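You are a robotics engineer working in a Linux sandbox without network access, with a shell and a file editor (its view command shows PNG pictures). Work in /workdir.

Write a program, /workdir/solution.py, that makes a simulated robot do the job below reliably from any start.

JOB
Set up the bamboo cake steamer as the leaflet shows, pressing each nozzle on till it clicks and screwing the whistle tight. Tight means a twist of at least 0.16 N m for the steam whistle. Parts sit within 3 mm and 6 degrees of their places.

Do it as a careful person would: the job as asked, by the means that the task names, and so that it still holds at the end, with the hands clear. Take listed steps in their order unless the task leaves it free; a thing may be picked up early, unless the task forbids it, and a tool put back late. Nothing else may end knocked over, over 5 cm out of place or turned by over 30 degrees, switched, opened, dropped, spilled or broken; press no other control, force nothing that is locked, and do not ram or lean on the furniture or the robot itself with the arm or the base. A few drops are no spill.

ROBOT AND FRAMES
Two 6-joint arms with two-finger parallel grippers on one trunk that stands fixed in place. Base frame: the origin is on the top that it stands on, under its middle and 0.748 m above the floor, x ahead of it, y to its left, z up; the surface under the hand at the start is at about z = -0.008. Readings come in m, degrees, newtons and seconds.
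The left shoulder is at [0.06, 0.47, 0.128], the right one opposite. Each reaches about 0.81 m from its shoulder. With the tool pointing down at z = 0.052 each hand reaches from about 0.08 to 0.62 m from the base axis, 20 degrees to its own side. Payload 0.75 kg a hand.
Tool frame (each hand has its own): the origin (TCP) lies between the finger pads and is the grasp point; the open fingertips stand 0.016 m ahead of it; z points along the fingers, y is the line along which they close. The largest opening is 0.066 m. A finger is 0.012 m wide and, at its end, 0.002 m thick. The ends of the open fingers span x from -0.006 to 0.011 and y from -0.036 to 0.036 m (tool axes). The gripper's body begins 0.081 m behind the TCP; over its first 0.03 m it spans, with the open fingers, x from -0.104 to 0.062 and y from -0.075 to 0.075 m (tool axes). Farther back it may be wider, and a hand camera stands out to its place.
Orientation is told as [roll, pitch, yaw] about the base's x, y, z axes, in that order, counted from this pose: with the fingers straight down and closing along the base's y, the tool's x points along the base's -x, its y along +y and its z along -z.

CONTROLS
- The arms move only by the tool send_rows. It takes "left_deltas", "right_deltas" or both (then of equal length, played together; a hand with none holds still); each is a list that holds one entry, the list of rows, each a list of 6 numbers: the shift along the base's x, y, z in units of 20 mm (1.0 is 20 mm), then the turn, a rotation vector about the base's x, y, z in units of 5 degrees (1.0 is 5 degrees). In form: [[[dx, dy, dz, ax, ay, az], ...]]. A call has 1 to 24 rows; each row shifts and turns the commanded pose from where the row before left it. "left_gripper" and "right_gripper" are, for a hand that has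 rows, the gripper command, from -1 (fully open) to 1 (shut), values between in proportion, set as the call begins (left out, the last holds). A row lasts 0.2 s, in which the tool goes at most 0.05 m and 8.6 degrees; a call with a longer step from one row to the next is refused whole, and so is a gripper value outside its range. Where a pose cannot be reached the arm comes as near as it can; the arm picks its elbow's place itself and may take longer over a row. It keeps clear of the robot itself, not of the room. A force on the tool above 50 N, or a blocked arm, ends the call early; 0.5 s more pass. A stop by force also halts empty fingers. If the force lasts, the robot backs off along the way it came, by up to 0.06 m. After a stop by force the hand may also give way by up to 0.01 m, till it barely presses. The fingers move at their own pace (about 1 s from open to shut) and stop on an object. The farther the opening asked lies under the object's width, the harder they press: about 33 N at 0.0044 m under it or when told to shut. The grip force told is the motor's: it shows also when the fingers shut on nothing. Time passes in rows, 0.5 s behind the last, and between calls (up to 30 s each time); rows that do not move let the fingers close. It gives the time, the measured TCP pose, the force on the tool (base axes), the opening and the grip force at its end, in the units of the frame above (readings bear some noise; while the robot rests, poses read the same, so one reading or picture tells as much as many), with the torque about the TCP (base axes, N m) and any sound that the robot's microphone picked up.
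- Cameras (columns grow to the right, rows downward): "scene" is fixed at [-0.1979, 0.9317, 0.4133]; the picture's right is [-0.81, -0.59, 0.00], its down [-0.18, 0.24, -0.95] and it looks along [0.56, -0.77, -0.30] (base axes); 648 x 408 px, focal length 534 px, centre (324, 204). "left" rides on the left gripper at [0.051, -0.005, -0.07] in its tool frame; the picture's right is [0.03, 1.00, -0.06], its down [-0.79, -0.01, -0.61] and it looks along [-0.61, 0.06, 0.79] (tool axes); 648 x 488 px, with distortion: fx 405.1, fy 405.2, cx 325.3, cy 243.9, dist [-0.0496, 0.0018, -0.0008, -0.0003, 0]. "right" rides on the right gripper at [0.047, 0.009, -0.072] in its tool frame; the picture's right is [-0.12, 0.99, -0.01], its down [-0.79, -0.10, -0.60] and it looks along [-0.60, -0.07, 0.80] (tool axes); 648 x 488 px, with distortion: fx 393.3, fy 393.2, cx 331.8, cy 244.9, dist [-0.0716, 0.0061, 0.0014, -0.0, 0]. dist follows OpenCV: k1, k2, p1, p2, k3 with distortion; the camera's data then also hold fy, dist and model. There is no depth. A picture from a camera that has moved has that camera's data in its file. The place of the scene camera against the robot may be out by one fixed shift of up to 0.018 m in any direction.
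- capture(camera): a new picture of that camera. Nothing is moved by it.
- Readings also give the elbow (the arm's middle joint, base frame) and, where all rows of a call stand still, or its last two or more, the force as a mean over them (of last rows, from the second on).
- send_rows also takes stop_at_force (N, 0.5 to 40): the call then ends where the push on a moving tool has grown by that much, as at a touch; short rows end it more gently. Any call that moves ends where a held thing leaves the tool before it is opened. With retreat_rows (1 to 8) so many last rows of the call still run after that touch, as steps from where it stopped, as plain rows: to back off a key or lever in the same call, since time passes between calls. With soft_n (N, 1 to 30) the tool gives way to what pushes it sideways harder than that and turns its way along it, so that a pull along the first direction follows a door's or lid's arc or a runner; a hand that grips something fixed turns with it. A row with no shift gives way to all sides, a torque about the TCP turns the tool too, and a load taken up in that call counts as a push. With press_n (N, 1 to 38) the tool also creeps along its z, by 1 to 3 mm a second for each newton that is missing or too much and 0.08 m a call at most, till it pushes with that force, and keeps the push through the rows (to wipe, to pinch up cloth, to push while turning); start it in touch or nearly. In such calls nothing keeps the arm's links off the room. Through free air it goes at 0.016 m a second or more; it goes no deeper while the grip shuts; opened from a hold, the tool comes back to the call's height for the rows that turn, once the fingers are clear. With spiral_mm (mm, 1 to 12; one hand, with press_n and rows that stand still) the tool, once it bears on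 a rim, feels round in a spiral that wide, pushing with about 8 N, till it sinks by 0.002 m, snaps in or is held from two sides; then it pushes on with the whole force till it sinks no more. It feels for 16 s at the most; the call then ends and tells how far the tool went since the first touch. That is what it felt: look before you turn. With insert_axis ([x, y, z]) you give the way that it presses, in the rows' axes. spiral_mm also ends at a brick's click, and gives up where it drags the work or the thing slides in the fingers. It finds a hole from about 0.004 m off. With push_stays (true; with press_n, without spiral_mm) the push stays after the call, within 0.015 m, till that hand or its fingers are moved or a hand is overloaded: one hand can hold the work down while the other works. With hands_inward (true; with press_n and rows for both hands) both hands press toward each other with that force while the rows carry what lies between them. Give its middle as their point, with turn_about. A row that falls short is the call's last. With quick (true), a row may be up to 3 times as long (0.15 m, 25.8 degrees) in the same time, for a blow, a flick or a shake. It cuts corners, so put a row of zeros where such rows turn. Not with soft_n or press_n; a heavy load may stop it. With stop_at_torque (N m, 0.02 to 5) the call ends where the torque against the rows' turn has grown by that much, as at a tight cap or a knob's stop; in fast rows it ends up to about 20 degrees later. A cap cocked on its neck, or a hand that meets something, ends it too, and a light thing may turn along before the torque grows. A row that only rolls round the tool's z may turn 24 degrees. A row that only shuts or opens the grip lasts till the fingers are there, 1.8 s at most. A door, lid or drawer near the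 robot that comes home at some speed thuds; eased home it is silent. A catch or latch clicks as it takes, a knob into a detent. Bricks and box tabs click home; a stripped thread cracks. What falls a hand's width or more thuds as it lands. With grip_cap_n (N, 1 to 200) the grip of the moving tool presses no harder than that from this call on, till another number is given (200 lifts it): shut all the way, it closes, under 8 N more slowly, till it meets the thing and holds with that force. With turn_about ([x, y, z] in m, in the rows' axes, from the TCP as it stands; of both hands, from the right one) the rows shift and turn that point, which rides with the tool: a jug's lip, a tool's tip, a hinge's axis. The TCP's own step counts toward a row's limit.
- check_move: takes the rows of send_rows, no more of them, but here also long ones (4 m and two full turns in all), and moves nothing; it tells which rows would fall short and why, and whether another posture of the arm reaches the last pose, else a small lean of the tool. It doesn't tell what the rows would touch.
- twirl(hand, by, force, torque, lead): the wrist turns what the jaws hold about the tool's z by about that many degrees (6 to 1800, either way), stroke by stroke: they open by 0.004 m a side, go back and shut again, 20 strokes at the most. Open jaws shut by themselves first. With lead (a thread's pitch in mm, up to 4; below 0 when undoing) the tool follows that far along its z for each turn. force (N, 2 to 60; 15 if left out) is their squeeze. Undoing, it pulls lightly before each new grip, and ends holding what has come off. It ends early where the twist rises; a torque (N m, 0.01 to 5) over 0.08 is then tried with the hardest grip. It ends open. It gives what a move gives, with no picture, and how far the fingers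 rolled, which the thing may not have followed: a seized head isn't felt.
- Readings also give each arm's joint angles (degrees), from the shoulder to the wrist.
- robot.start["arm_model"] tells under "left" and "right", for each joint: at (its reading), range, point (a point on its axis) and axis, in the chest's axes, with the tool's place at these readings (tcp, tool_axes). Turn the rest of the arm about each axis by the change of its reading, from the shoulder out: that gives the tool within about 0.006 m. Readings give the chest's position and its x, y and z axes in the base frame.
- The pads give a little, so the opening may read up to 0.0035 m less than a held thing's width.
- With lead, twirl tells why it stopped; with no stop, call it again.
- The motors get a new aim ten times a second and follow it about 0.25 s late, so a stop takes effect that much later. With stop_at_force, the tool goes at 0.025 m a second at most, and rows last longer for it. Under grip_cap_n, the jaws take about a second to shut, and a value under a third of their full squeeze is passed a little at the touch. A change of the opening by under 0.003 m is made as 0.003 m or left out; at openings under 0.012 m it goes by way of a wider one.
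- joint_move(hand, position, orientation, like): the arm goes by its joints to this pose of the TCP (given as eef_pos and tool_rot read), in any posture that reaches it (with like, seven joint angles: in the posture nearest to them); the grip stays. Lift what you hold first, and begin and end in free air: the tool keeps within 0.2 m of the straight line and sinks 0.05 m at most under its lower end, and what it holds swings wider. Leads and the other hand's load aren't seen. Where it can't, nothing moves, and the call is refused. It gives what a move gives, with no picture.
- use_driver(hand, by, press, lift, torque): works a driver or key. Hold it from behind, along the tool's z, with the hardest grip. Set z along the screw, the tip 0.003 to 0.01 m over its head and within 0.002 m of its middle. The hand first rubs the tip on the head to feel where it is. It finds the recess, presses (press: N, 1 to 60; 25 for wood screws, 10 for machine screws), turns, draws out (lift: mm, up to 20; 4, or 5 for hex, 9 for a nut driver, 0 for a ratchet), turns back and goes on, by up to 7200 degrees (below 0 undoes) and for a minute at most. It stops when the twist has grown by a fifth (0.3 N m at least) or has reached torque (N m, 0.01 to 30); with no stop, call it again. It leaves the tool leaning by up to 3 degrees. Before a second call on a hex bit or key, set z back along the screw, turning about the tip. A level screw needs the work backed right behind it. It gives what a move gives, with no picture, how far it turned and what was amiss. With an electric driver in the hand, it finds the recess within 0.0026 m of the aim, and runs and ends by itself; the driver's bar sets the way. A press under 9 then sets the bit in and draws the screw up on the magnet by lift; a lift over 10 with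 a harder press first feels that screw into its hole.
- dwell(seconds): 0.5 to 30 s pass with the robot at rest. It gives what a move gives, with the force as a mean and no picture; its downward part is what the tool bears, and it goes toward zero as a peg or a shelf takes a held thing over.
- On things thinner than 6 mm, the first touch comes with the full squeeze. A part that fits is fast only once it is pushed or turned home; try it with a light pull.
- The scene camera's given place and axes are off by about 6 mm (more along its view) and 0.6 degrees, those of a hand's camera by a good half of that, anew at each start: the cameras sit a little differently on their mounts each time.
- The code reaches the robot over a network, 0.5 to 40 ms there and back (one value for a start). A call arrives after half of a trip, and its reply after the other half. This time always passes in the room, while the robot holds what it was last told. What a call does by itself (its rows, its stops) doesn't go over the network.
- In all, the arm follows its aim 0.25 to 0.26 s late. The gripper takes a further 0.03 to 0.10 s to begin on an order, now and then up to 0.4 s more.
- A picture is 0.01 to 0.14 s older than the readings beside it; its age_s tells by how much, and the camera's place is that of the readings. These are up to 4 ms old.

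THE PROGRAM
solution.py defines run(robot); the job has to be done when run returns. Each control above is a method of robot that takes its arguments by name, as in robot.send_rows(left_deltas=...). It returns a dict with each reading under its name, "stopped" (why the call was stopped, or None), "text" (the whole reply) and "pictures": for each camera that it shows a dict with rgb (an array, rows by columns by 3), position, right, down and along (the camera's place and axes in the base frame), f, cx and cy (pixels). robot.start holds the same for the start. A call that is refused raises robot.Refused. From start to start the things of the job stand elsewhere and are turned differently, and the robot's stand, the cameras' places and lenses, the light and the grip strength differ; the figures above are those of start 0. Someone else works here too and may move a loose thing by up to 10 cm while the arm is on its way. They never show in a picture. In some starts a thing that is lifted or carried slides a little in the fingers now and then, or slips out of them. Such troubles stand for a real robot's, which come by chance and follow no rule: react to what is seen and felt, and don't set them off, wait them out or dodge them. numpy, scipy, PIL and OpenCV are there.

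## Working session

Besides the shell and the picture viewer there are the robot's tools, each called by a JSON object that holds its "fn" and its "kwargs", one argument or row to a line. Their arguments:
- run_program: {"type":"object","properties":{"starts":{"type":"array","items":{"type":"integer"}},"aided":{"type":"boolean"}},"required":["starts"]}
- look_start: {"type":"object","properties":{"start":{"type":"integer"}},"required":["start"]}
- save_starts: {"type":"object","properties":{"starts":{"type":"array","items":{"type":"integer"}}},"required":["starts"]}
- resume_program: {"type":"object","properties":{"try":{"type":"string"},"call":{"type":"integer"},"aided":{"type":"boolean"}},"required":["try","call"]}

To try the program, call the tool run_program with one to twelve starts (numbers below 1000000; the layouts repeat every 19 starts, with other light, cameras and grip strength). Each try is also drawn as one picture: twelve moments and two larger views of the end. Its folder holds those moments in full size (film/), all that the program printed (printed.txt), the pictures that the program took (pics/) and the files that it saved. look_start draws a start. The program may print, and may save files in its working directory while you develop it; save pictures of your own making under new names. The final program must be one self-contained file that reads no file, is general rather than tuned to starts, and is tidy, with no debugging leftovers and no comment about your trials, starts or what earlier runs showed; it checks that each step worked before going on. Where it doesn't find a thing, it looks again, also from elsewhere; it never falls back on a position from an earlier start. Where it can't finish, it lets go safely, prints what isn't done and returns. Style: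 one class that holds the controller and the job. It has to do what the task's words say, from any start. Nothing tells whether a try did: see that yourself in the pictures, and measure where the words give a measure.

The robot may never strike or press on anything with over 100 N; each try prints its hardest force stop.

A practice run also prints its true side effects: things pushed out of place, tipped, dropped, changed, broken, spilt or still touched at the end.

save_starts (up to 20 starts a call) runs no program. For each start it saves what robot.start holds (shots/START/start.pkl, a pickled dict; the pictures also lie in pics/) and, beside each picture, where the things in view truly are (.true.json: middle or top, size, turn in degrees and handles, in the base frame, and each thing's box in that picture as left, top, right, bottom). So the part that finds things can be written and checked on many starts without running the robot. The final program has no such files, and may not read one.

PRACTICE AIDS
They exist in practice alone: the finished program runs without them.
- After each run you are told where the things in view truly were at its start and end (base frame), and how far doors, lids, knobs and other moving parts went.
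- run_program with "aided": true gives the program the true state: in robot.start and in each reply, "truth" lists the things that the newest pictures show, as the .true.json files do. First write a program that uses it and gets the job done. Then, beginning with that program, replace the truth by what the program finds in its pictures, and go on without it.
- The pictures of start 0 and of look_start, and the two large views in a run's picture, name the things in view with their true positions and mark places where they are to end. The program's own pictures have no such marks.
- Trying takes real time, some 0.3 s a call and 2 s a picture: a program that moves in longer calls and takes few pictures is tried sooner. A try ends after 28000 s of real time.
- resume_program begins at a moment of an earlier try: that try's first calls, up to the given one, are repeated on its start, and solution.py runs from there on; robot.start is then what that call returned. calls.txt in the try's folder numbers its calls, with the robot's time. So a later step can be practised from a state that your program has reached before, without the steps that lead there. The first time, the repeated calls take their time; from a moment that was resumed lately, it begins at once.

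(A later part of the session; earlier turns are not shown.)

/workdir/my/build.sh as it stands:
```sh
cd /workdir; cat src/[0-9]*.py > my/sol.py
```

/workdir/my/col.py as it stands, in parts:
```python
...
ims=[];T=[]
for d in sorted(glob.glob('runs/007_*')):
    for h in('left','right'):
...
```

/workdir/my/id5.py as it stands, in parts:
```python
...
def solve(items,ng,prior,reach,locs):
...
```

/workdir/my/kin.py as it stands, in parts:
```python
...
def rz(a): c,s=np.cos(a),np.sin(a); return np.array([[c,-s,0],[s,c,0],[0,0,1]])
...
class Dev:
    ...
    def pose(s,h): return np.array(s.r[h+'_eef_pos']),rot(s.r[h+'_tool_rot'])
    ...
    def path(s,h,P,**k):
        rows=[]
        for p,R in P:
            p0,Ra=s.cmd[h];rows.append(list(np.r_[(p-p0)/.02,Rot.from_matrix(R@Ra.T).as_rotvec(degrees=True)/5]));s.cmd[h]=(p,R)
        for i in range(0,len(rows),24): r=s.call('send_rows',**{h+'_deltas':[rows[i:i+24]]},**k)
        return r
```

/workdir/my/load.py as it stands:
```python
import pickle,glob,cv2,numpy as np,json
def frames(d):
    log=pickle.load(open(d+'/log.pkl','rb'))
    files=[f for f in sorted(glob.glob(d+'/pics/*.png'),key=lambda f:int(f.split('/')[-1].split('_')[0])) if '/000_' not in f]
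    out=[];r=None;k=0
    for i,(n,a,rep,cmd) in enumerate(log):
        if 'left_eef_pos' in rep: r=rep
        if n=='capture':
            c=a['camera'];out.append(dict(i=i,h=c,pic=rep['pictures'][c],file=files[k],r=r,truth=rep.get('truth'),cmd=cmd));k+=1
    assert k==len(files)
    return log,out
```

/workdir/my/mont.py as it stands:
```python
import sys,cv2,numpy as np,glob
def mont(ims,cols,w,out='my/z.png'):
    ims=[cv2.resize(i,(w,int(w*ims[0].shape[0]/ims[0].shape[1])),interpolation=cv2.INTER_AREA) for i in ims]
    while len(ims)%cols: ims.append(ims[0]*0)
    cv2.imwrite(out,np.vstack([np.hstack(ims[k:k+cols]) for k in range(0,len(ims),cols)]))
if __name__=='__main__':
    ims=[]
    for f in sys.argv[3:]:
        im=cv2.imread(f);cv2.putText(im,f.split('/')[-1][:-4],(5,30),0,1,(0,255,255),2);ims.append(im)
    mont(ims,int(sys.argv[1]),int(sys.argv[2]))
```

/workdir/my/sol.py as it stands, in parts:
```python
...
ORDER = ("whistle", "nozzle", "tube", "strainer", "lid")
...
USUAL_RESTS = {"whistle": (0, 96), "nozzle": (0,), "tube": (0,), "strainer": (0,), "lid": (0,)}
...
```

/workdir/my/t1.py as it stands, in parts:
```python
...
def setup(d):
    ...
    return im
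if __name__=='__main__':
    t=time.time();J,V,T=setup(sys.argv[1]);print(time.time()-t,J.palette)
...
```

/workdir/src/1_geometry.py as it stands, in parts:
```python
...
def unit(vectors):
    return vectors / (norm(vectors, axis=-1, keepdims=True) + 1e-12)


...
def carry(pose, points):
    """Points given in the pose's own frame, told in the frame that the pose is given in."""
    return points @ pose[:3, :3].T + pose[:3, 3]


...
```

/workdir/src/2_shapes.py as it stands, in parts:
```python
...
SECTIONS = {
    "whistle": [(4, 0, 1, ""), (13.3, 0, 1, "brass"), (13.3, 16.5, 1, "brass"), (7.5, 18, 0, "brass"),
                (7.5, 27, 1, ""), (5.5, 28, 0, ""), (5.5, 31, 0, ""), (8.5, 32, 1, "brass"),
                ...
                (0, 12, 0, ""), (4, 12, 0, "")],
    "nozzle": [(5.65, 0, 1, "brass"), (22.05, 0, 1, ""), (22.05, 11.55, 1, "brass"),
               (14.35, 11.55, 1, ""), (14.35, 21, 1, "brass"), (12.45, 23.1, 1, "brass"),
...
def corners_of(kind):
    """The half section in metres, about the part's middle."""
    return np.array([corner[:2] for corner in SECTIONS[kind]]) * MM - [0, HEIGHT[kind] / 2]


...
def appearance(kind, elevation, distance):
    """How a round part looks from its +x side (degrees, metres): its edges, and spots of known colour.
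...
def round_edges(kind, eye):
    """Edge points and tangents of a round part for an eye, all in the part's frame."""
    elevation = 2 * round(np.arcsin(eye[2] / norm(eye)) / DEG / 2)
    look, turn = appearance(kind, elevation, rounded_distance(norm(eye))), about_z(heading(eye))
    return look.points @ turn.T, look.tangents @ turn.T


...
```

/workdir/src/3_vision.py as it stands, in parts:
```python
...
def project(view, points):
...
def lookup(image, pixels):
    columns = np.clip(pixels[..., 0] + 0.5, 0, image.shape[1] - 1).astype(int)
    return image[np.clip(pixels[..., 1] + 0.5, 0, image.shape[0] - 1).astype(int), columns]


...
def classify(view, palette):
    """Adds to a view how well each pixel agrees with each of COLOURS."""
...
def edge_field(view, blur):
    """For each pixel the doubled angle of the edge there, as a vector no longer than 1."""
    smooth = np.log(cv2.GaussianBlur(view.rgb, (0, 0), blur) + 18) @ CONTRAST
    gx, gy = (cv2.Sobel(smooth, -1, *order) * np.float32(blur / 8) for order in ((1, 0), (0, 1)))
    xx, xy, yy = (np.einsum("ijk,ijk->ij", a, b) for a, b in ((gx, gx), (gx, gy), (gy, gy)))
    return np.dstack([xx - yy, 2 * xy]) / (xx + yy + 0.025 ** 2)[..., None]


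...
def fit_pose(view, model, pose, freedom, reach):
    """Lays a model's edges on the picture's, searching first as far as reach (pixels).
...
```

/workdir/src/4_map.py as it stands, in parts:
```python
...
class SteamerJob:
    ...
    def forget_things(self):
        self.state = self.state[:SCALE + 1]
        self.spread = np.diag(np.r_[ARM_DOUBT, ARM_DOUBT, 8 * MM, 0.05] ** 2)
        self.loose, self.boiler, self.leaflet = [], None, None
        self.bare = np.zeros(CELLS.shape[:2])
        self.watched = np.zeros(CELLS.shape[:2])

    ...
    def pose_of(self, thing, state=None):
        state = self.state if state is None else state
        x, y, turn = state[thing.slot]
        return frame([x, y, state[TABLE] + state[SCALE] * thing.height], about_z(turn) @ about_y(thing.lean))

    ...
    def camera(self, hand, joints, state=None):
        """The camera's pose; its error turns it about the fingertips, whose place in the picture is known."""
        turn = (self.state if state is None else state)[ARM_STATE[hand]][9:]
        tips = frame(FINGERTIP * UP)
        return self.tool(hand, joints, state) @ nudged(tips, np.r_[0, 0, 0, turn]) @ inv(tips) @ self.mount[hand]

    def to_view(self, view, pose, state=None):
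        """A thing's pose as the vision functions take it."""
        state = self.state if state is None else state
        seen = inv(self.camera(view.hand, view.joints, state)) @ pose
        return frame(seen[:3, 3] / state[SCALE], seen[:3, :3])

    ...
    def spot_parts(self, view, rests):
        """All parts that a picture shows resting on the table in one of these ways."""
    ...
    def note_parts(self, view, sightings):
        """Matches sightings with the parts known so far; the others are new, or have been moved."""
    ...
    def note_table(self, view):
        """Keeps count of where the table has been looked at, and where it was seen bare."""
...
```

View /workdir/my/z.png

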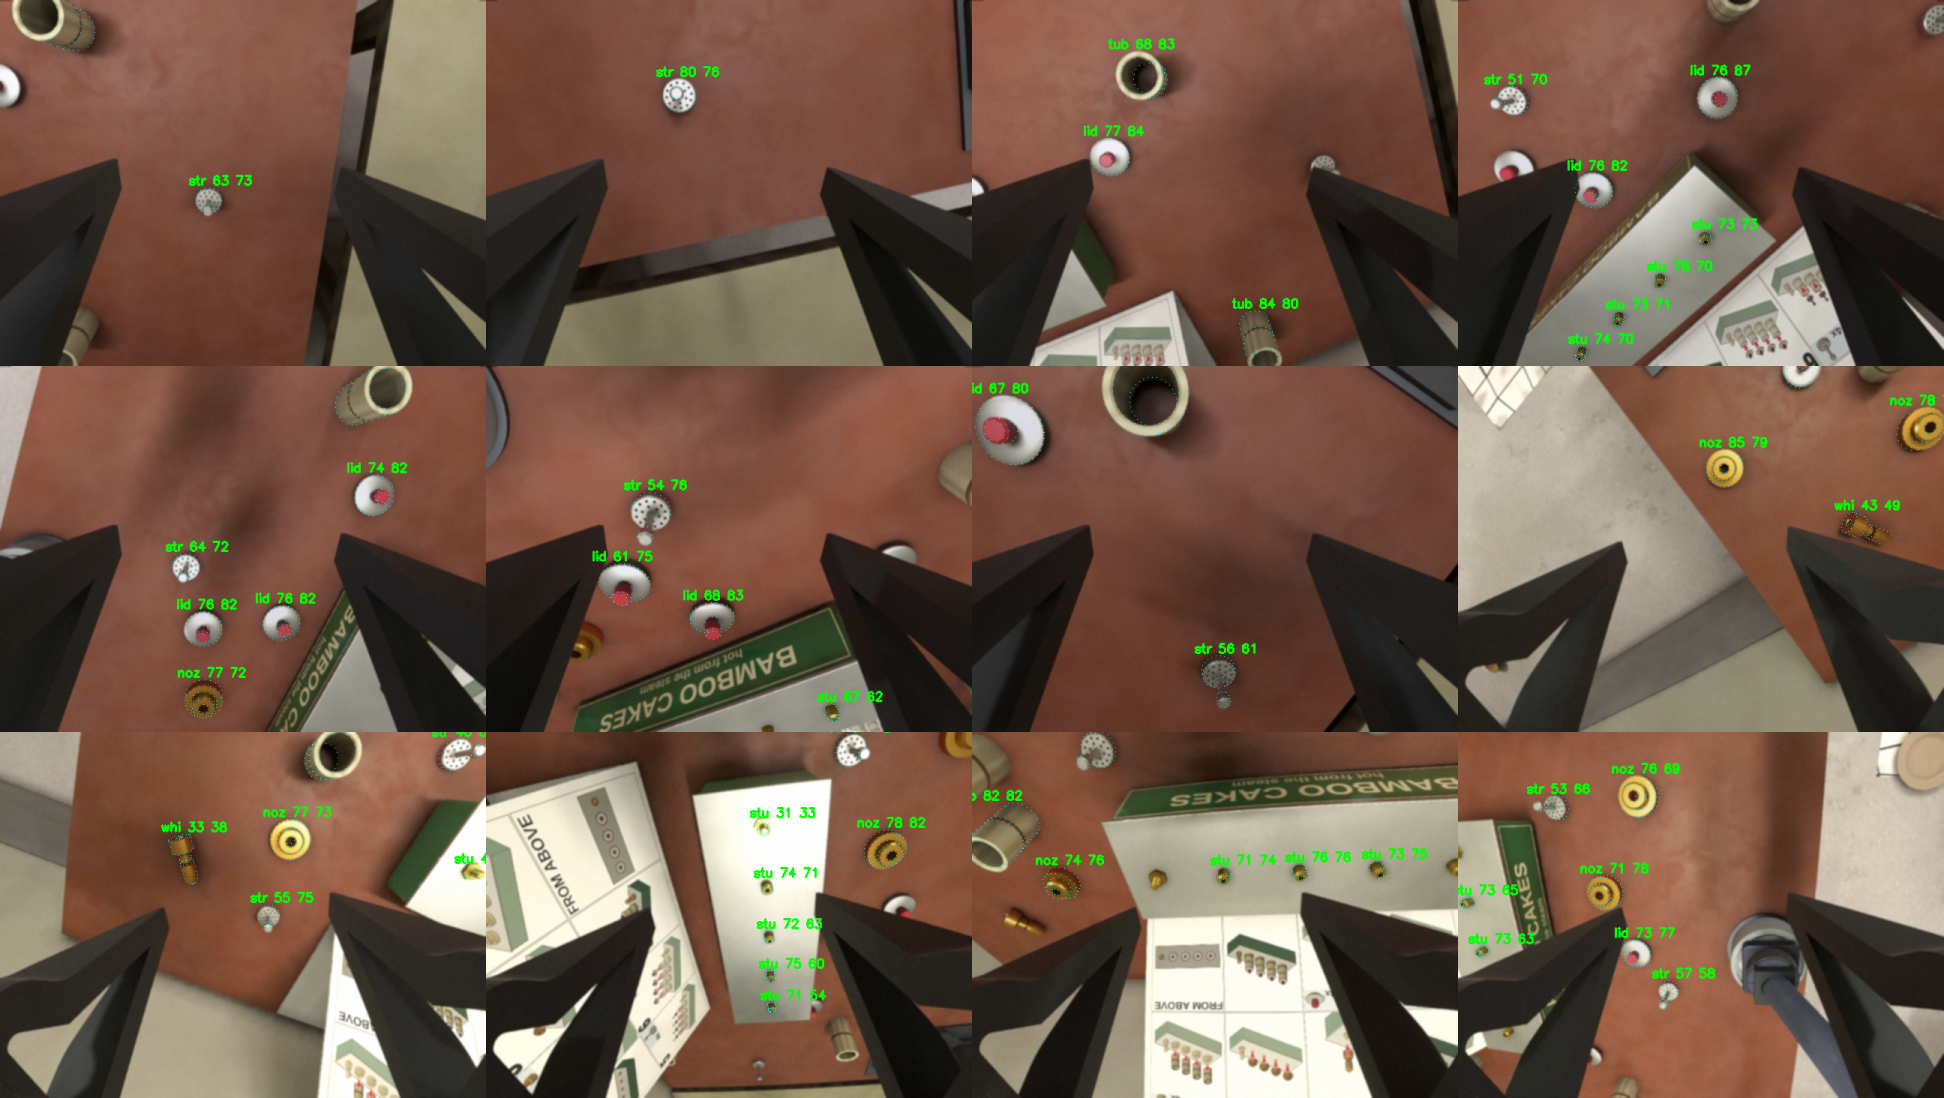

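```bash
cd /workdir && cat > my/t2.py <<'E'
import sys,glob,os;os.environ['OMP_NUM_THREADS']='1';os.environ['OPENBLAS_NUM_THREADS']='1';sys.path.insert(0,'my')
from t1 import *
from multiprocessing import Pool
np.set_printoptions(suppress=True,linewidth=200,precision=2)
def one(d):
    cv2.setNumThreads(1)
    J,V,T=setup(d)
    for ps in range(2):
        J.forget_things()
        for v in V:
            classify(v,J.palette[v.hand]);v.field=edge_field(v,max(1,.45/J.camera(v.hand,v.joints)[2,3]))
            v.S=J.spot_parts(v,dict(USUAL_RESTS,stub=(0,)));J.note_parts(v,v.S);J.note_table(v);v.colours=v.field=None
    E=[]
    for t in T:
        k=t['name'].split()[-1];c=[(norm(J.pose_of(th)[:3,3]-t['centre']),tuple(J.pose_of(th)[:3,3]-t['centre'])) for th in J.loose if th.kind==k and th.credit>1]
        if c and min(c)[0]<.03: E.append(min(c)[1])
    E=np.array(E)*1000;B=[t for t in T if 'boiler' in t['name']][0]
    for v in V: v.rgb=v.rgb.round().astype(np.uint8)
    J.robot=J.reading=None;pickle.dump((J,V,T),open('my/cal_%s.pkl'%d.split('start')[1],'wb'))
    return '%s s %.3f/%.3f err %s sd %s\n   '%(d[14:],J.scale,max(B['size'])/.33,E.mean(0),E.std(0))+' | '.join(k[:3]+' '+' '.join('%.1f'%c for c in sorted([t.credit for t in J.loose if t.kind==k])[::-1]) for k in ORDER+('stub',))
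if __name__=='__main__':
    for r in Pool(2).imap(one,sorted(glob.glob('runs/007_*'))): print(r)
E
python my/t2.py
```

```text
100 s 1.026/1.021 err [ 3.31 -5.36 -1.14] sd [3.63 1.68 0.25]
   whi 2.0 0.3 | noz 2.0 2.0 2.0 0.8 | tub 2.0 2.0 2.0 0.9 | str 2.0 2.0 1.7 | lid 2.0 2.0 2.0 1.4 0.5 | stu 2.0 2.0 2.0 2.0 0.7 0.4 0.3
101 s 1.044/1.036 err [-2.51 -6.4   0.51] sd [5.06 2.92 0.36]
   whi 1.3 | noz 2.0 2.0 2.0 2.0 | tub 2.0 2.0 2.0 2.0 0.3 | str 2.0 2.0 2.0 1.8 | lid 2.0 2.0 2.0 2.0 | stu 2.0 2.0 2.0 2.0 0.7 0.4
102 s 0.982/0.979 err [-2.12  0.    0.29] sd [0.4  0.51 0.24]
   whi 1.6 | noz 2.0 2.0 2.0 1.6 | tub 2.0 2.0 2.0 2.0 0.4 0.3 0.3 | str 2.0 2.0 2.0 2.0 0.5 | lid 2.0 2.0 2.0 2.0 | stu 2.0 2.0 2.0 2.0 1.5 0.5 0.4 0.3
104 s 1.039/1.036 err [ 0.82 -4.69  0.4 ] sd [4.05 1.72 0.19]
   whi 2.0 | noz 2.0 2.0 2.0 1.5 | tub 2.0 2.0 2.0 0.5 0.5 0.4 0.3 | str 2.0 2.0 2.0 2.0 | lid 2.0 2.0 2.0 | stu 2.0 2.0 2.0 2.0 1.0 0.4
109 s 1.006/1.000 err [-0.71 -0.35  0.69] sd [1.12 0.44 0.26]
   whi 0.5 0.3 | noz 2.0 2.0 0.4 | tub 2.0 2.0 2.0 2.0 | str 2.0 2.0 0.7 0.6 0.3 | lid 2.0 2.0 2.0 0.7 | stu 2.0 2.0 2.0 2.0 0.4 0.3 0.3 0.3 0.3
110 s 1.002/0.997 err [-6.42 -3.19 -0.26] sd [1.86 0.86 0.21]
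   whi 2.0 0.3 | noz 2.0 2.0 2.0 1.6 | tub 2.0 2.0 2.0 1.4 0.6 0.3 0.3 0.3 | str 2.0 2.0 2.0 1.7 | lid 2.0 2.0 2.0 2.0 0.3 | stu 2.0 2.0 2.0 2.0 0.7 0.4 0.4 0.4 0.3 0.3
112 s 0.985/0.985 err [  2.46 -13.72  -2.92] sd [3.79 1.65 0.29]
   whi 0.4 | noz 2.0 2.0 0.9 0.7 | tub 2.0 2.0 1.6 1.6 1.1 0.8 0.8 0.6 0.3 | str 2.0 2.0 1.7 1.1 | lid 2.0 2.0 2.0 2.0 2.0 | stu 2.0 2.0 2.0 2.0 2.0 1.5 1.5 1.4 0.4 0.3 0.3
95 s 0.989/0.994 err [ 0.26 -1.36 -0.58] sd [0.87 0.54 0.25]
   whi 2.0 0.5 0.3 | noz 2.0 2.0 2.0 2.0 | tub 2.0 2.0 1.6 | str 2.0 2.0 2.0 1.1 | lid 2.0 2.0 2.0 1.4 0.5 | stu 2.0 2.0 2.0 2.0 0.8
96 s 1.108/1.112 err [-2.97 -3.63 -1.14] sd [2.74 1.18 0.25]
   whi 1.7 | noz 2.0 2.0 2.0 2.0 | tub 2.0 2.0 2.0 2.0 0.4 | str 2.0 2.0 2.0 2.0 0.4 0.3 | lid 2.0 2.0 2.0 2.0 0.4 | stu 2.0 2.0 2.0 2.0 0.4 0.3
97 s 1.046/1.042 err [ 6.04  3.93 -1.88] sd [4.81 2.08 0.37]
   whi 2.0 0.3 | noz 2.0 2.0 2.0 1.7 0.3 | tub 2.0 2.0 2.0 2.0 0.6 | str 2.0 2.0 2.0 2.0 0.8 | lid 2.0 2.0 2.0 2.0 | stu 2.0 2.0 2.0 2.0 0.7 0.4 0.3
98 s 1.118/1.109 err [-1.8   0.77 -2.08] sd [0.54 0.65 0.15]
   whi 1.5 | noz 2.0 2.0 2.0 0.8 | tub 2.0 2.0 2.0 2.0 0.3 | str 2.0 2.0 2.0 1.1 0.4 0.3 | lid 2.0 2.0 2.0 0.6 | stu 2.0 2.0 2.0 2.0 0.8 0.4 0.3
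99 s 0.977/0.982 err [-4.05  0.77 -0.76] sd [0.96 1.08 0.22]
   whi 1.5 | noz 2.0 2.0 2.0 2.0 | tub 2.0 2.0 1.7 0.4 0.3 0.3 | str 2.0 2.0 1.7 1.4 | lid 2.0 2.0 2.0 0.7 | stu 2.0 2.0 2.0 2.0 1.3
```

```bash
cd /workdir && cat > my/t3.py <<'E'
import sys,glob;sys.path.insert(0,'my')
from t2 import *
import os
for d in ['runs/004_start1','runs/004_start4','runs/004_start8','runs/004_start12']:
    if not os.path.exists('my/cal_%s.pkl'%d.split('start')[1]): print(one(d))
O=[]
for f in glob.glob('my/cal_*.pkl'):
    J,V,T=pickle.load(open(f,'rb'));W=[t for t in J.loose if t.kind=='whistle' and t.credit>1]
    if not W: continue
    for v in V:
        P=J.to_view(v,J.pose_of(W[0]));uv=project(v,carry(P,np.array([[0,0,-.035],[0,0,0],[0,0,.035]])))
        if lookup(v.usable,uv).all(): O.append((norm(P[:3,3]),f,v,P,J.palette[v.hand],inv(J.camera(v.hand,v.joints))[:3,:3]))
O.sort(key=lambda o:o[0]);pickle.dump(O,open('my/wh.pkl','wb'));ims=[]
for d,f,v,P,_,_ in O[:24]:
    uv=project(v,carry(P,np.array([[0,0,-.04],[0,0,.04]])));c=uv.mean(0);k=320/(.085*400/P[2,3])
    ims.append(cv2.warpAffine(v.rgb[:,:,::-1].copy(),np.array([[k,0,160-c[0]*k],[0,k,160-c[1]*k]]),(320,320),flags=cv2.INTER_CUBIC))
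mont(ims,6,260);print(len(O))
E
python my/t3.py; ls runs/003_start3/pics | grep png | tr '\n' ' '
```

```text
1 s 1.117/1.112 err [-1.7  -2.   -0.12] sd [0.48 0.61 0.2 ]
   whi 2.0 0.3 0.3 0.3 0.3 0.3 | noz 2.0 2.0 2.0 | tub 2.0 2.0 2.0 0.5 0.3 | str 2.0 2.0 2.0 2.0 0.3 | lid 2.0 2.0 2.0 2.0 0.5 | stu 2.0 2.0 2.0 2.0 1.8 0.7 0.7 0.7 0.3
4 s 0.984/0.982 err [-0.37 11.16 -0.48] sd [12.56  6.3   0.26]
   whi 2.0 1.1 0.7 | noz 2.0 2.0 2.0 2.0 | tub 2.0 2.0 2.0 2.0 0.8 | str 2.0 2.0 2.0 2.0 0.4 | lid 2.0 2.0 2.0 2.0 | stu 2.0 2.0 2.0 2.0 1.0 0.5 0.4
8 s 1.076/1.073 err [ 3.62 -0.83 -0.59] sd [1.63 1.05 0.26]
   whi 2.0 0.7 0.3 | noz 2.0 2.0 2.0 2.0 0.7 | tub 2.0 2.0 2.0 2.0 | str 2.0 2.0 2.0 2.0 0.4 0.3 | lid 2.0 2.0 2.0 2.0 | stu 2.0 2.0 2.0 2.0 1.0 0.4
12 s 1.098/1.094 err [-5.62 -2.92 -0.63] sd [3.54 1.93 0.26]
   whi 2.0 0.3 | noz 2.0 2.0 2.0 2.0 0.3 | tub 2.0 2.0 2.0 2.0 1.0 0.7 0.4 | str 2.0 2.0 2.0 2.0 0.4 | lid 2.0 2.0 2.0 2.0 0.5 | stu 2.0 2.0 2.0 2.0 1.8 1.8 1.0 0.9 0.6 0.4 0.4 0.4 0.3 0.3 0.3 0.3 0.3
125
000_left.png 000_right.png 000_scene.png 002_left.png 049_left.png 052_left.png 053_scene.png 055_left.png 057_left.png 059_left.png 062_left.png 063_scene.png 066_left.png 068_left.png 071_left.png 073_left.png 075_left.png 077_left.png 079_left.png 081_left.png 085_right.png 087_right.png 089_right.png 
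```

View /workdir/my/z.png

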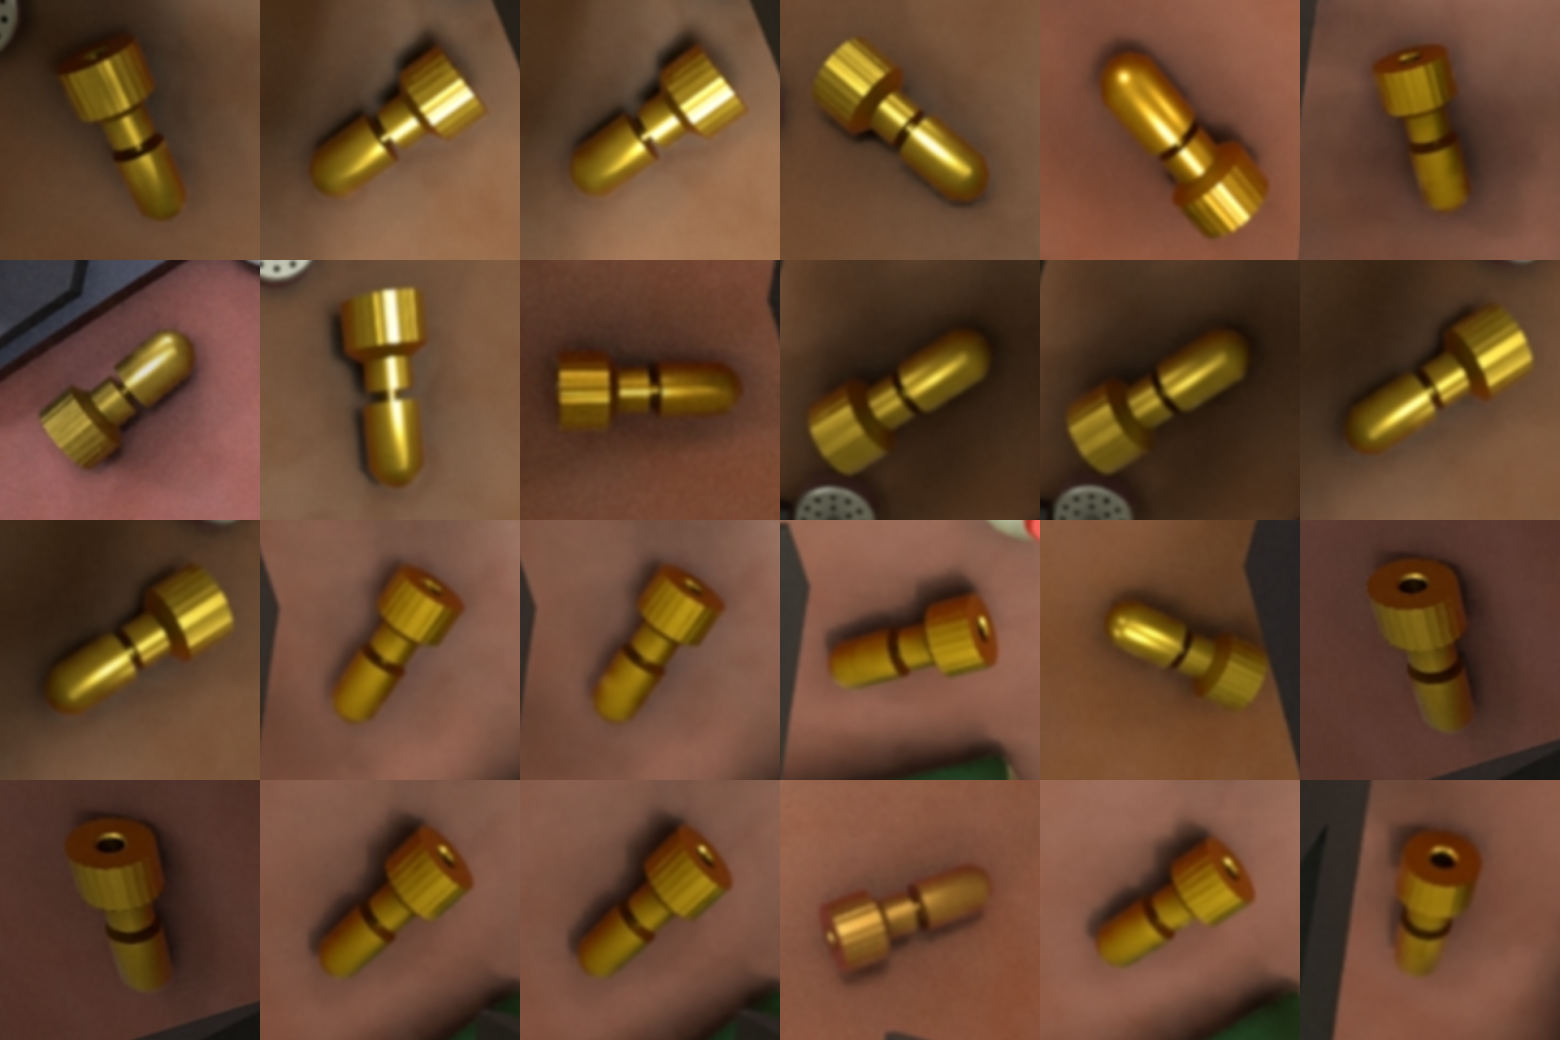

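```bash
cd /workdir && cat > my/prof.py <<'E'
import sys,glob;sys.path.insert(0,'my')
from t2 import *
def setV(kind,V):
    SECTIONS[kind]=[(round(float(r),2),round(float(z),2),p[2],p[3]) for (r,z),p in zip(V,SECTIONS[kind])];appearance.cache_clear()
def refine(kind,obs,fixed,its=8,prior=20,free=np.diag([.0007]*3+[.02]*3)):
    poses=[P for v,P in obs]
    for it in range(its):
        C=corners_of(kind);n=len(C);H=np.eye(2*n)*prior;b=np.zeros(2*n);Q=[]
        for k,(v,P0) in enumerate(obs):
            keep={}
            def model(eye):
                keep['P'],T=round_edges(kind,eye);return keep['P'],T
            f=fit_pose(v,model,P0,free,4);poses[k]=f.pose;Q.append(f.quality)
            P=keep['P'];rz=np.c_[norm(P[:,:2],axis=1),P[:,2]];D=np.roll(C,-1,0)-C
            t=np.clip(((rz[:,None]-C)*D).sum(-1)/(D*D).sum(-1),0,1);i=norm(rz[:,None]-C-t[...,None]*D,axis=-1).argmin(1);a=np.arange(len(P));t=t[a,i]
            g=f.rows[:,:3]@f.pose[:3,:3];g=np.c_[(g[:,:2]*unit(P[:,:2])).sum(1),g[:,2]]*MM
            Jg=np.zeros((len(P),n,2));Jg[a,i]+=g*(1-t)[:,None];Jg[a,(i+1)%n]+=g*t[:,None]
            V=np.array([p[:2] for p in SECTIONS[kind]],float);fr=(V!=0)&(V!=fixed);Jg=(Jg*fr).reshape(len(P),-1)
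            Jl=f.rows[:,:6]@free;M=np.eye(len(P))-Jl@inv(Jl.T@Jl+np.eye(6))@Jl.T
            H+=Jg.T@M@Jg;b+=Jg.T@f.rows[:,6]
        setV(kind,V+np.clip(1.5*np.linalg.solve(H,b),-.6,.6).reshape(-1,2))
        if it in(0,its-1): print('q %.2f'%np.mean(Q),end=' ')
    print(kind,[p[:2] for p in SECTIONS[kind]])
    return poses
def tile(v,P,pts,size=400):
    uv=project(v,carry(P,pts));c=(uv.max(0)+uv.min(0))/2;k=size/2/(np.abs(uv-c).max()*1.15)
    im=cv2.warpAffine(v.rgb[:,:,::-1].astype(np.uint8),np.array([[k,0,size/2-c[0]*k],[0,k,size/2-c[1]*k]]),(size,size),flags=cv2.INTER_CUBIC)
    for u in(uv-c)*k+size/2: cv2.circle(im,tuple(np.round(u).astype(int)),1,(255,255,0),-1)
    return im
if __name__=='__main__':
    SECTIONS['whistle']=[(4.7,0,1,''),(13,0,1,'brass'),(13,16.8,1,''),(6.5,20.5,1,'brass'),(6.5,30,1,''),(3,30.1,0,''),(3,33.4,0,''),(8.4,33.5,1,'brass'),(8.4,51,0,'brass'),(7,56,0,'brass'),(4,59.3,0,'brass'),(0,60.5,0,''),(0,14,0,''),(3.4,14,0,''),(3.4,1.3,1,'')]
    O=pickle.load(open('my/wh.pkl','rb'))[:50];obs=[]
    for d,f,v,P,pal,_ in O: v.rgb=v.rgb.astype(np.float32);obs.append((v,P))
    ps=refine('whistle',obs,60.5,its=12,free=np.diag([.0015]*3+[.04]*3))
    ims=[tile(v,P,round_edges('whistle',inv(P)[:3,3])[0]) for (v,_),P in list(zip(obs,ps))[:20:5]]
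    del O,obs
    for kind in('nozzle','tube','strainer','lid','stub'):
        O=[]
        for f in glob.glob('my/cal_*.pkl'):
            J,V,T=pickle.load(open(f,'rb'));s=max([t for t in T if 'boiler' in t['name']][0]['size'])/.33
            for th in J.loose:
                if th.kind==kind and th.credit>1.9:
                    for v in V:
                        P=J.to_view(v,J.pose_of(th))
                        if any(S.kind==kind and norm(np.cross(S.pose[:3,3],unit(P[:3,3])))<.002 and S.quality>.5 for S in v.S): P[:3,3]*=J.scale/s;O.append((norm(P[:3,3]),v,P))
            O=sorted(O,key=lambda o:o[0])[:60]
        for d,v,P in O: v.rgb=v.rgb.astype(np.float32)
        obs=[o[1:] for o in O];ps=refine(kind,obs,round(HEIGHT[kind]*1000,1))
        if kind!='stub': ims+=[tile(v,P,round_edges(kind,inv(P)[:3,3])[0]) for (v,_),P in list(zip(obs,ps))[3:4]]
    mont(ims,4,400)
    for f in glob.glob('my/cal_*.pkl')[:8]:
        J,V,T=pickle.load(open(f,'rb'));s=max([t for t in T if 'boiler' in t['name']][0]['size'])/.33
        for t in T:
            if 'whis' in t['name'] or 'leaf' in t['name']: print(f,round(s,3),t,round(J.table,4))
E
python my/prof.py
```

```text
q 0.50 q 0.63 whistle [(4.92, 0.0), (12.87, 0.0), (12.86, 15.42), (7.31, 19.12), (7.25, 28.9), (2.95, 29.59), (3.03, 33.4), (8.71, 32.45), (8.48, 51.41), (8.1, 55.63), (3.8, 58.89), (0.0, 60.5), (0.0, 14.0), (3.4, 14.0), (3.77, 1.07)]
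q 0.75 q 0.81 nozzle [(6.49, 0.0), (21.95, 0.0), (22.13, 11.49), (14.5, 11.54), (14.63, 21.15), (12.66, 23.1), (5.99, 23.1)]
q 0.80 q 0.82 tube [(16.3, 0.0), (19.67, 0.0), (19.8, 31.49), (19.63, 35.82), (19.72, 67.2), (16.3, 67.2), (15.23, 65.99), (15.27, 1.47)]
q 0.49 q 0.64 strainer [(0.0, 0.0), (12.13, 0.0), (12.98, 0.57), (13.51, 8.25), (13.24, 10.48), (2.79, 10.3), (2.81, 33.27), (5.13, 34.37), (5.0, 40.82), (4.51, 42.6), (0.0, 42.6)]
q 0.73 /workdir/my/prof.py:15: RuntimeWarning: invalid value encountered in divide
  t=np.clip(((rz[:,None]-C)*D).sum(-1)/(D*D).sum(-1),0,1);i=norm(rz[:,None]-C-t[...,None]*D,axis=-1).argmin(1);a=np.arange(len(P));t=t[a,i]
Traceback (most recent call last):
  File "/workdir/my/prof.py", line 48, in <module>
    obs=[o[1:] for o in O];ps=refine(kind,obs,round(HEIGHT[kind]*1000,1))
                              ~~~~~~^^^^^^^^^^^^^^^^^^^^^^^^^^^^^^^^^^^^^
  File "/workdir/my/prof.py", line 13, in refine
    f=fit_pose(v,model,P0,free,4);poses[k]=f.pose;Q.append(f.quality)
  File "/workdir/my/sol.py", line 414, in fit_pose
    points, tangents = model(inv(pose)[:3, 3])
                       ~~~~~^^^^^^^^^^^^^^^^^^
  File "/workdir/my/prof.py", line 12, in model
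    keep['P'],T=round_edges(kind,eye);return keep['P'],T
                ~~~~~~~~~~~^^^^^^^^^^
  File "/workdir/my/sol.py", line 244, in round_edges
    look, turn = appearance(kind, elevation, rounded_distance(norm(eye))), about_z(heading(eye))
                 ~~~~~~~~~~^^^^^^^^^^^^^^^^^^^^^^^^^^^^^^^^^^^^^^^^^^^^^^
  File "/workdir/my/sol.py", line 224, in appearance
    count = np.arange(int(np.pi * (corner[0] + after[0]) * norm(after - corner) / (2.5 * MM) ** 2) + 4)
                      ~~~^^^^^^^^^^^^^^^^^^^^^^^^^^^^^^^^^^^^^^^^^^^^^^^^^^^^^^^^^^^^^^^^^^^^^^^^^
ValueError: cannot convert float NaN to integer
```

View /workdir/my/z.png

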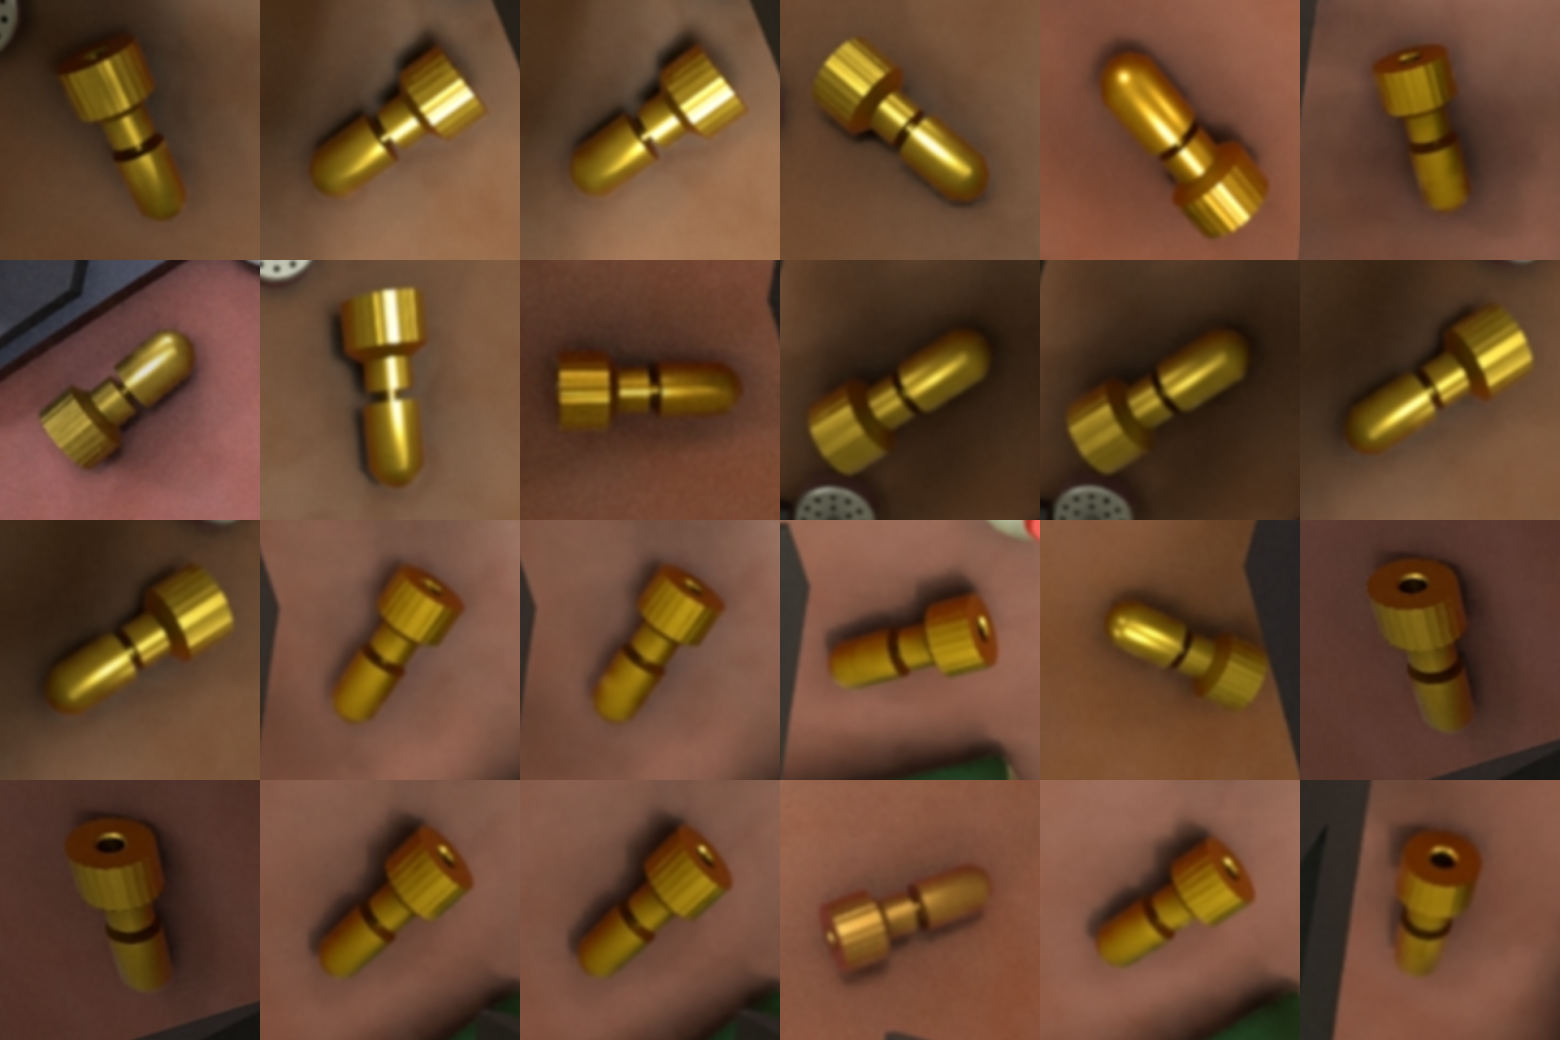

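```bash
cd /workdir && python - <<'E'
import re
s=open('src/2_shapes.py').read()
a=s.index('    "whistle": [');b=s.index('    "nozzle": [')
s=s[:a]+'''    "whistle": [(4.9, 0, 1, ""), (12.9, 0, 1, "brass"), (12.9, 15.4, 1, ""), (7.3, 19.1, 1, "brass"),
                (7.3, 29, 1, ""), (3, 29.3, 0, ""), (3, 32.2, 0, ""), (8.6, 32.5, 1, "brass"),
                (8.6, 52, 0, "brass"), (7.4, 56, 0, "brass"), (4, 59.2, 0, "brass"), (0, 60.5, 0, ""),
                (0, 14, 0, ""), (3.7, 14, 0, ""), (3.7, 1.2, 1, "")],
'''+s[b:]
open('src/2_shapes.py','w').write(s)
E
sh my/build.sh; cat > my/t4.py <<'E'
import sys,glob;sys.path.insert(0,'my')
from t2 import *
ims=[]
for f in sorted(glob.glob('my/cal_*.pkl')):
    J,V,T=pickle.load(open(f,'rb'));s=max([t for t in T if 'boiler' in t['name']][0]['size'])/.33
    for t in T:
        if 'whis' in t['name'] and len(ims)<4 or 'leaf' in t['name']: print(f[7:-4],round(s,3),t['name'],t['centre'],t['size'],t['yaw'],t.get('tilt'),round(J.table,4))
    im=np.dstack([np.clip(J.watched*200,0,120),(J.bare>0)*160,(J.bare>0)*255]).astype(np.uint8)[::-1,::-1].copy();cv2.putText(im,f[7:-4],(2,14),0,.5,(255,255,255));ims.append(im)
mont(ims,4,340)
E
python my/t4.py
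```

```text
1 1.112 steam whistle [0.512, -0.472, 0.008] [0.03, 0.03, 0.067] 29.0 96 -0.0048
100 1.021 steam whistle [0.158, -0.094, 0.012] [0.027, 0.027, 0.062] -104.0 96 -0.0013
100 1.021 leaflet [0.561, 0.17, 0.13] [0.412, 0.189, 0.26] -85.0 0 -0.0013
110 0.997 leaflet [0.546, 0.153, 0.126] [0.406, 0.186, 0.256] -80.0 0 -0.0029
112 0.985 leaflet [0.633, -0.05, 0.131] [0.424, 0.195, 0.268] -91.0 0 -0.0062
12 1.094 leaflet [0.588, -0.031, 0.121] [0.401, 0.184, 0.254] -99.0 0 -0.0062
4 0.982 leaflet [0.608, 0.002, 0.12] [0.396, 0.182, 0.25] -92.0 0 -0.0052
8 1.073 leaflet [0.612, 0.02, 0.121] [0.41, 0.188, 0.259] -99.0 0 -0.0094
```

View /workdir/my/z.png

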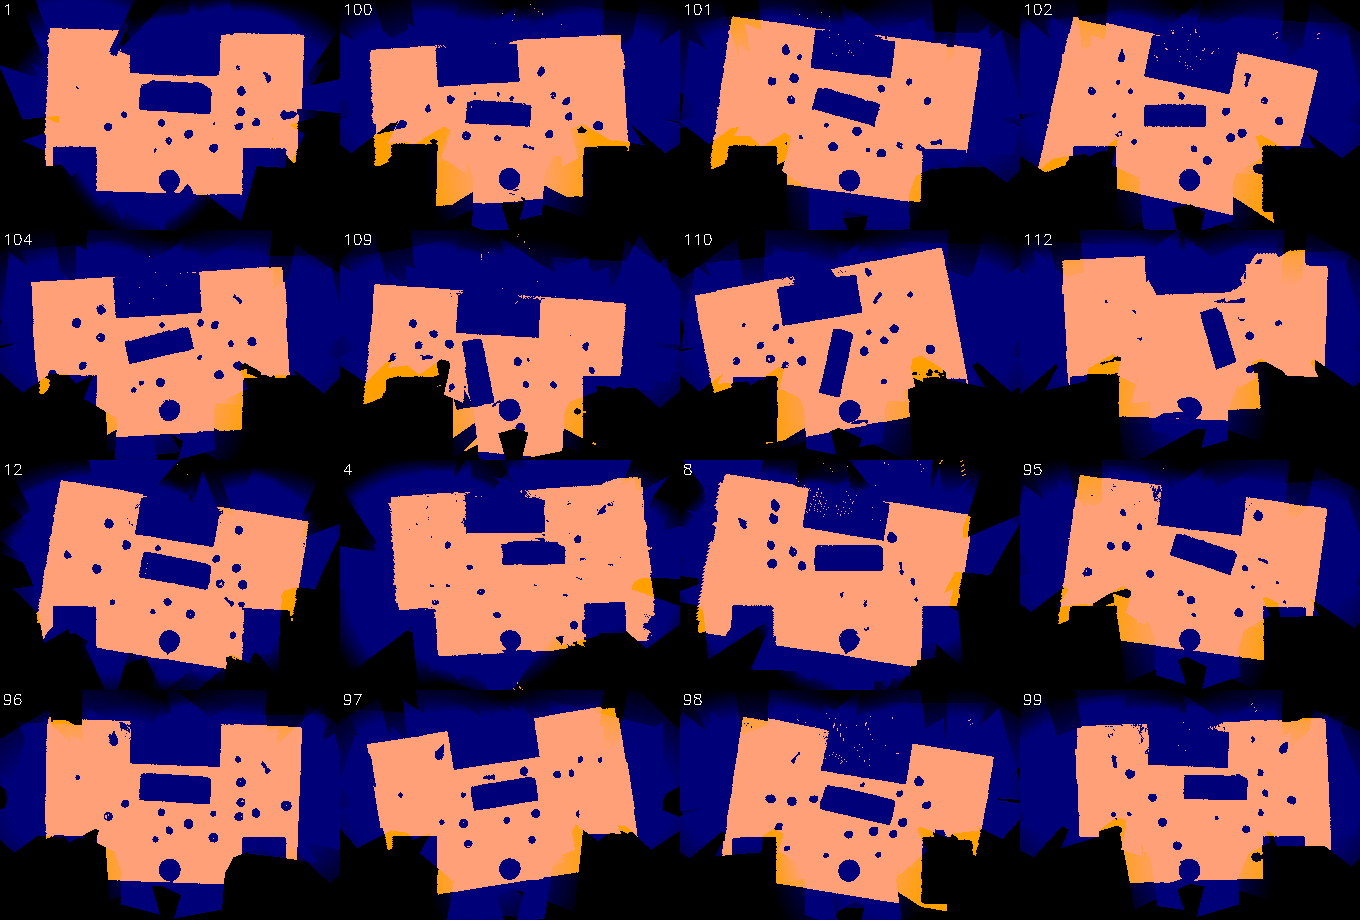

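```bash
cd /workdir && cat > my/t5.py <<'E'
import sys,glob;sys.path.insert(0,'my')
from t2 import *
np.set_printoptions(precision=1)
J,V,T=setup(sys.argv[1])
for ps in range(2):
    J.forget_things()
    for v in V:
        classify(v,J.palette[v.hand]);v.field=edge_field(v,max(1,.45/J.camera(v.hand,v.joints)[2,3]))
        v.S=J.spot_parts(v,dict(USUAL_RESTS,stub=(0,)));n=len(J.loose);J.note_parts(v,v.S);v.colours=v.field=None
        if v.S and (ps==0 or v.number%4==0): print(v.number,v.hand[0],' '.join('%s%d/%d'%(s.kind[:3],s.quality*100,s.score*100) for s in v.S),'new',len(J.loose)-n,J.state[ARM_STATE[v.hand]][:8]/([DEG]*6+[MM]*2),round(J.table*1000),round(J.scale,2))
E
python my/t5.py runs/007_start112
```

```text
1 l lid73/79 new 1 [-0.   0.   0.   1.1  0.1 -0.3 -0.  -0. ] -8 1.0
2 l whi30/26 new 1 [-0.   0.   0.   1.3  0.  -0.3 -0.  -0. ] -8 1.01
4 l lid73/84 tub32/29 new 1 [-0.2  0.1  0.1  3.8  0.2 -0.2  0.1 -0.3] -7 0.98
5 l tub85/80 lid77/79 new 1 [-0.2  0.2  0.1  3.9 -0.2  0.1  0.  -0.3] -6 0.98
6 l lid73/72 stu70/53 str53/64 stu69/53 stu69/52 tub57/37 str37/41 new 7 [-0.   0.4  0.1  4.1 -0.1  0.1  0.  -0.5] -7 0.98
7 l tub77/81 tub82/77 lid72/82 lid73/76 stu78/72 str56/62 tub41/34 new 1 [-0.4  1.2  0.7  4.1 -0.3 -0.   0.3 -0.6] -10 0.97
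8 l tub88/78 lid71/81 new 0 [-0.4  1.3  0.7  4.1 -0.6 -0.1  0.2 -0.5] -12 0.97
9 l tub88/85 tub87/82 lid73/79 str58/78 stu68/66 stu68/67 stu69/65 stu78/69 str62/69 new 1 [-0.3  1.4  0.1  4.2 -0.5 -0.  -0.  -0.4] -12 0.98
10 l tub84/76 lid68/80 noz73/59 str59/74 stu70/58 str58/64 whi40/43 new 3 [-0.4  1.2  0.2  4.2 -0.5 -0.   0.  -0.4] -12 0.98
11 l str58/75 str54/69 stu68/49 stu57/48 new 0 [-0.3  1.1  0.1  4.2 -0.3 -0.   0.  -0.5] -10 0.98
12 l tub80/84 str64/78 str59/78 new 0 [-0.3  1.1 -0.1  4.2 -0.1 -0.   0.  -0.5] -8 0.98
13 l lid68/81 new 0 [-0.3  1.1 -0.1  4.2 -0.1 -0.   0.  -0.5] -8 0.98
15 r noz85/78 noz79/75 lid73/84 lid72/78 stu41/39 new 4 [-0.4 -0.   0.3 -3.2  0.3 -4.  -3.5 -4.1] -7 0.98
16 r lid71/79 noz75/53 new 0 [-1.   0.8  0.2 -0.4 -2.5 -0.  -9.7 -6.6] -6 0.97
17 r lid83/82 noz75/55 new 0 [ -0.8   0.7   0.2  -0.5  -2.5   0.5 -10.1  -6.2] -6 0.97
18 r tub80/78 lid74/77 new 1 [ -0.9   0.7   0.1  -0.5  -2.5   0.5 -10.1  -6.2] -6 0.97
19 r noz73/74 tub81/77 lid76/86 noz60/73 lid75/73 tub56/55 stu66/64 new 2 [ -0.6   0.7   0.2  -0.4  -2.7   0.4 -10.   -7. ] -6 0.97
20 r tub77/65 tub76/64 lid67/71 stu75/73 stu71/72 stu31/42 new 6 [-0.7  0.7  0.2 -0.4 -2.7  0.4 -9.9 -7.1] -6 0.98
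21 r tub80/79 noz64/64 lid73/71 lid71/79 stu74/61 stu71/49 stu33/36 tub31/28 new 1 [ -0.8   0.6   0.1  -0.4  -2.6   0.4 -10.1  -7.3] -6 0.98
22 r noz75/76 lid70/80 stu79/78 stu72/69 new 0 [-0.6  0.4  0.2 -0.2 -2.7  0.3 -9.7 -8.5] -6 0.98
23 r noz72/78 lid68/73 str58/66 str56/64 stu72/57 stu64/53 new 3 [-0.7  0.4  0.4 -0.2 -2.8  0.3 -9.7 -8.4] -6 0.98
24 r stu68/73 new 0 [-0.7  0.3  0.4 -0.2 -2.8  0.3 -9.7 -8.4] -6 0.98
25 r str57/60 str54/61 stu68/47 new 0 [-0.7  0.4  0.2 -0.3 -2.7  0.4 -9.8 -8.5] -6 0.98
26 r noz71/82 stu80/71 str53/70 stu44/42 new 1 [-0.9  0.3 -0.  -0.3 -2.5  0.4 -9.8 -8.3] -5 0.98
27 r noz86/67 noz71/76 noz78/79 lid72/79 lid66/69 new 1 [-0.8  0.4 -0.2 -0.3 -2.4  0.4 -9.8 -8.6] -5 0.98
4 l lid74/84 tub34/29 new 1 [ 3.1  0.8 -0.1  4.1  0.1 -0.1  7.5  7. ] -6 0.97
8 l tub88/78 lid71/81 new 0 [ 3.1  1.5  0.6  4.1 -0.4 -0.2  7.6  6.9] -10 0.97
12 l tub80/84 str65/78 str59/75 new 0 [ 3.   1.1 -0.1  4.2 -0.1 -0.1  7.5  6.9] -7 0.97
16 r lid72/80 noz74/54 new 0 [ -0.7   0.7  -0.1  -0.1  -2.6  -0.1 -10.   -8.2] -6 0.97
20 r tub77/68 tub78/69 lid68/71 stu75/73 stu72/72 stu31/42 new 6 [ -0.6   0.6   0.   -0.2  -2.6   0.3 -10.2  -7.6] -6 0.98
24 r stu72/73 stu76/62 new 0 [ -0.7   0.3   0.2  -0.2  -2.7   0.3 -10.1  -8.3] -7 0.98
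```

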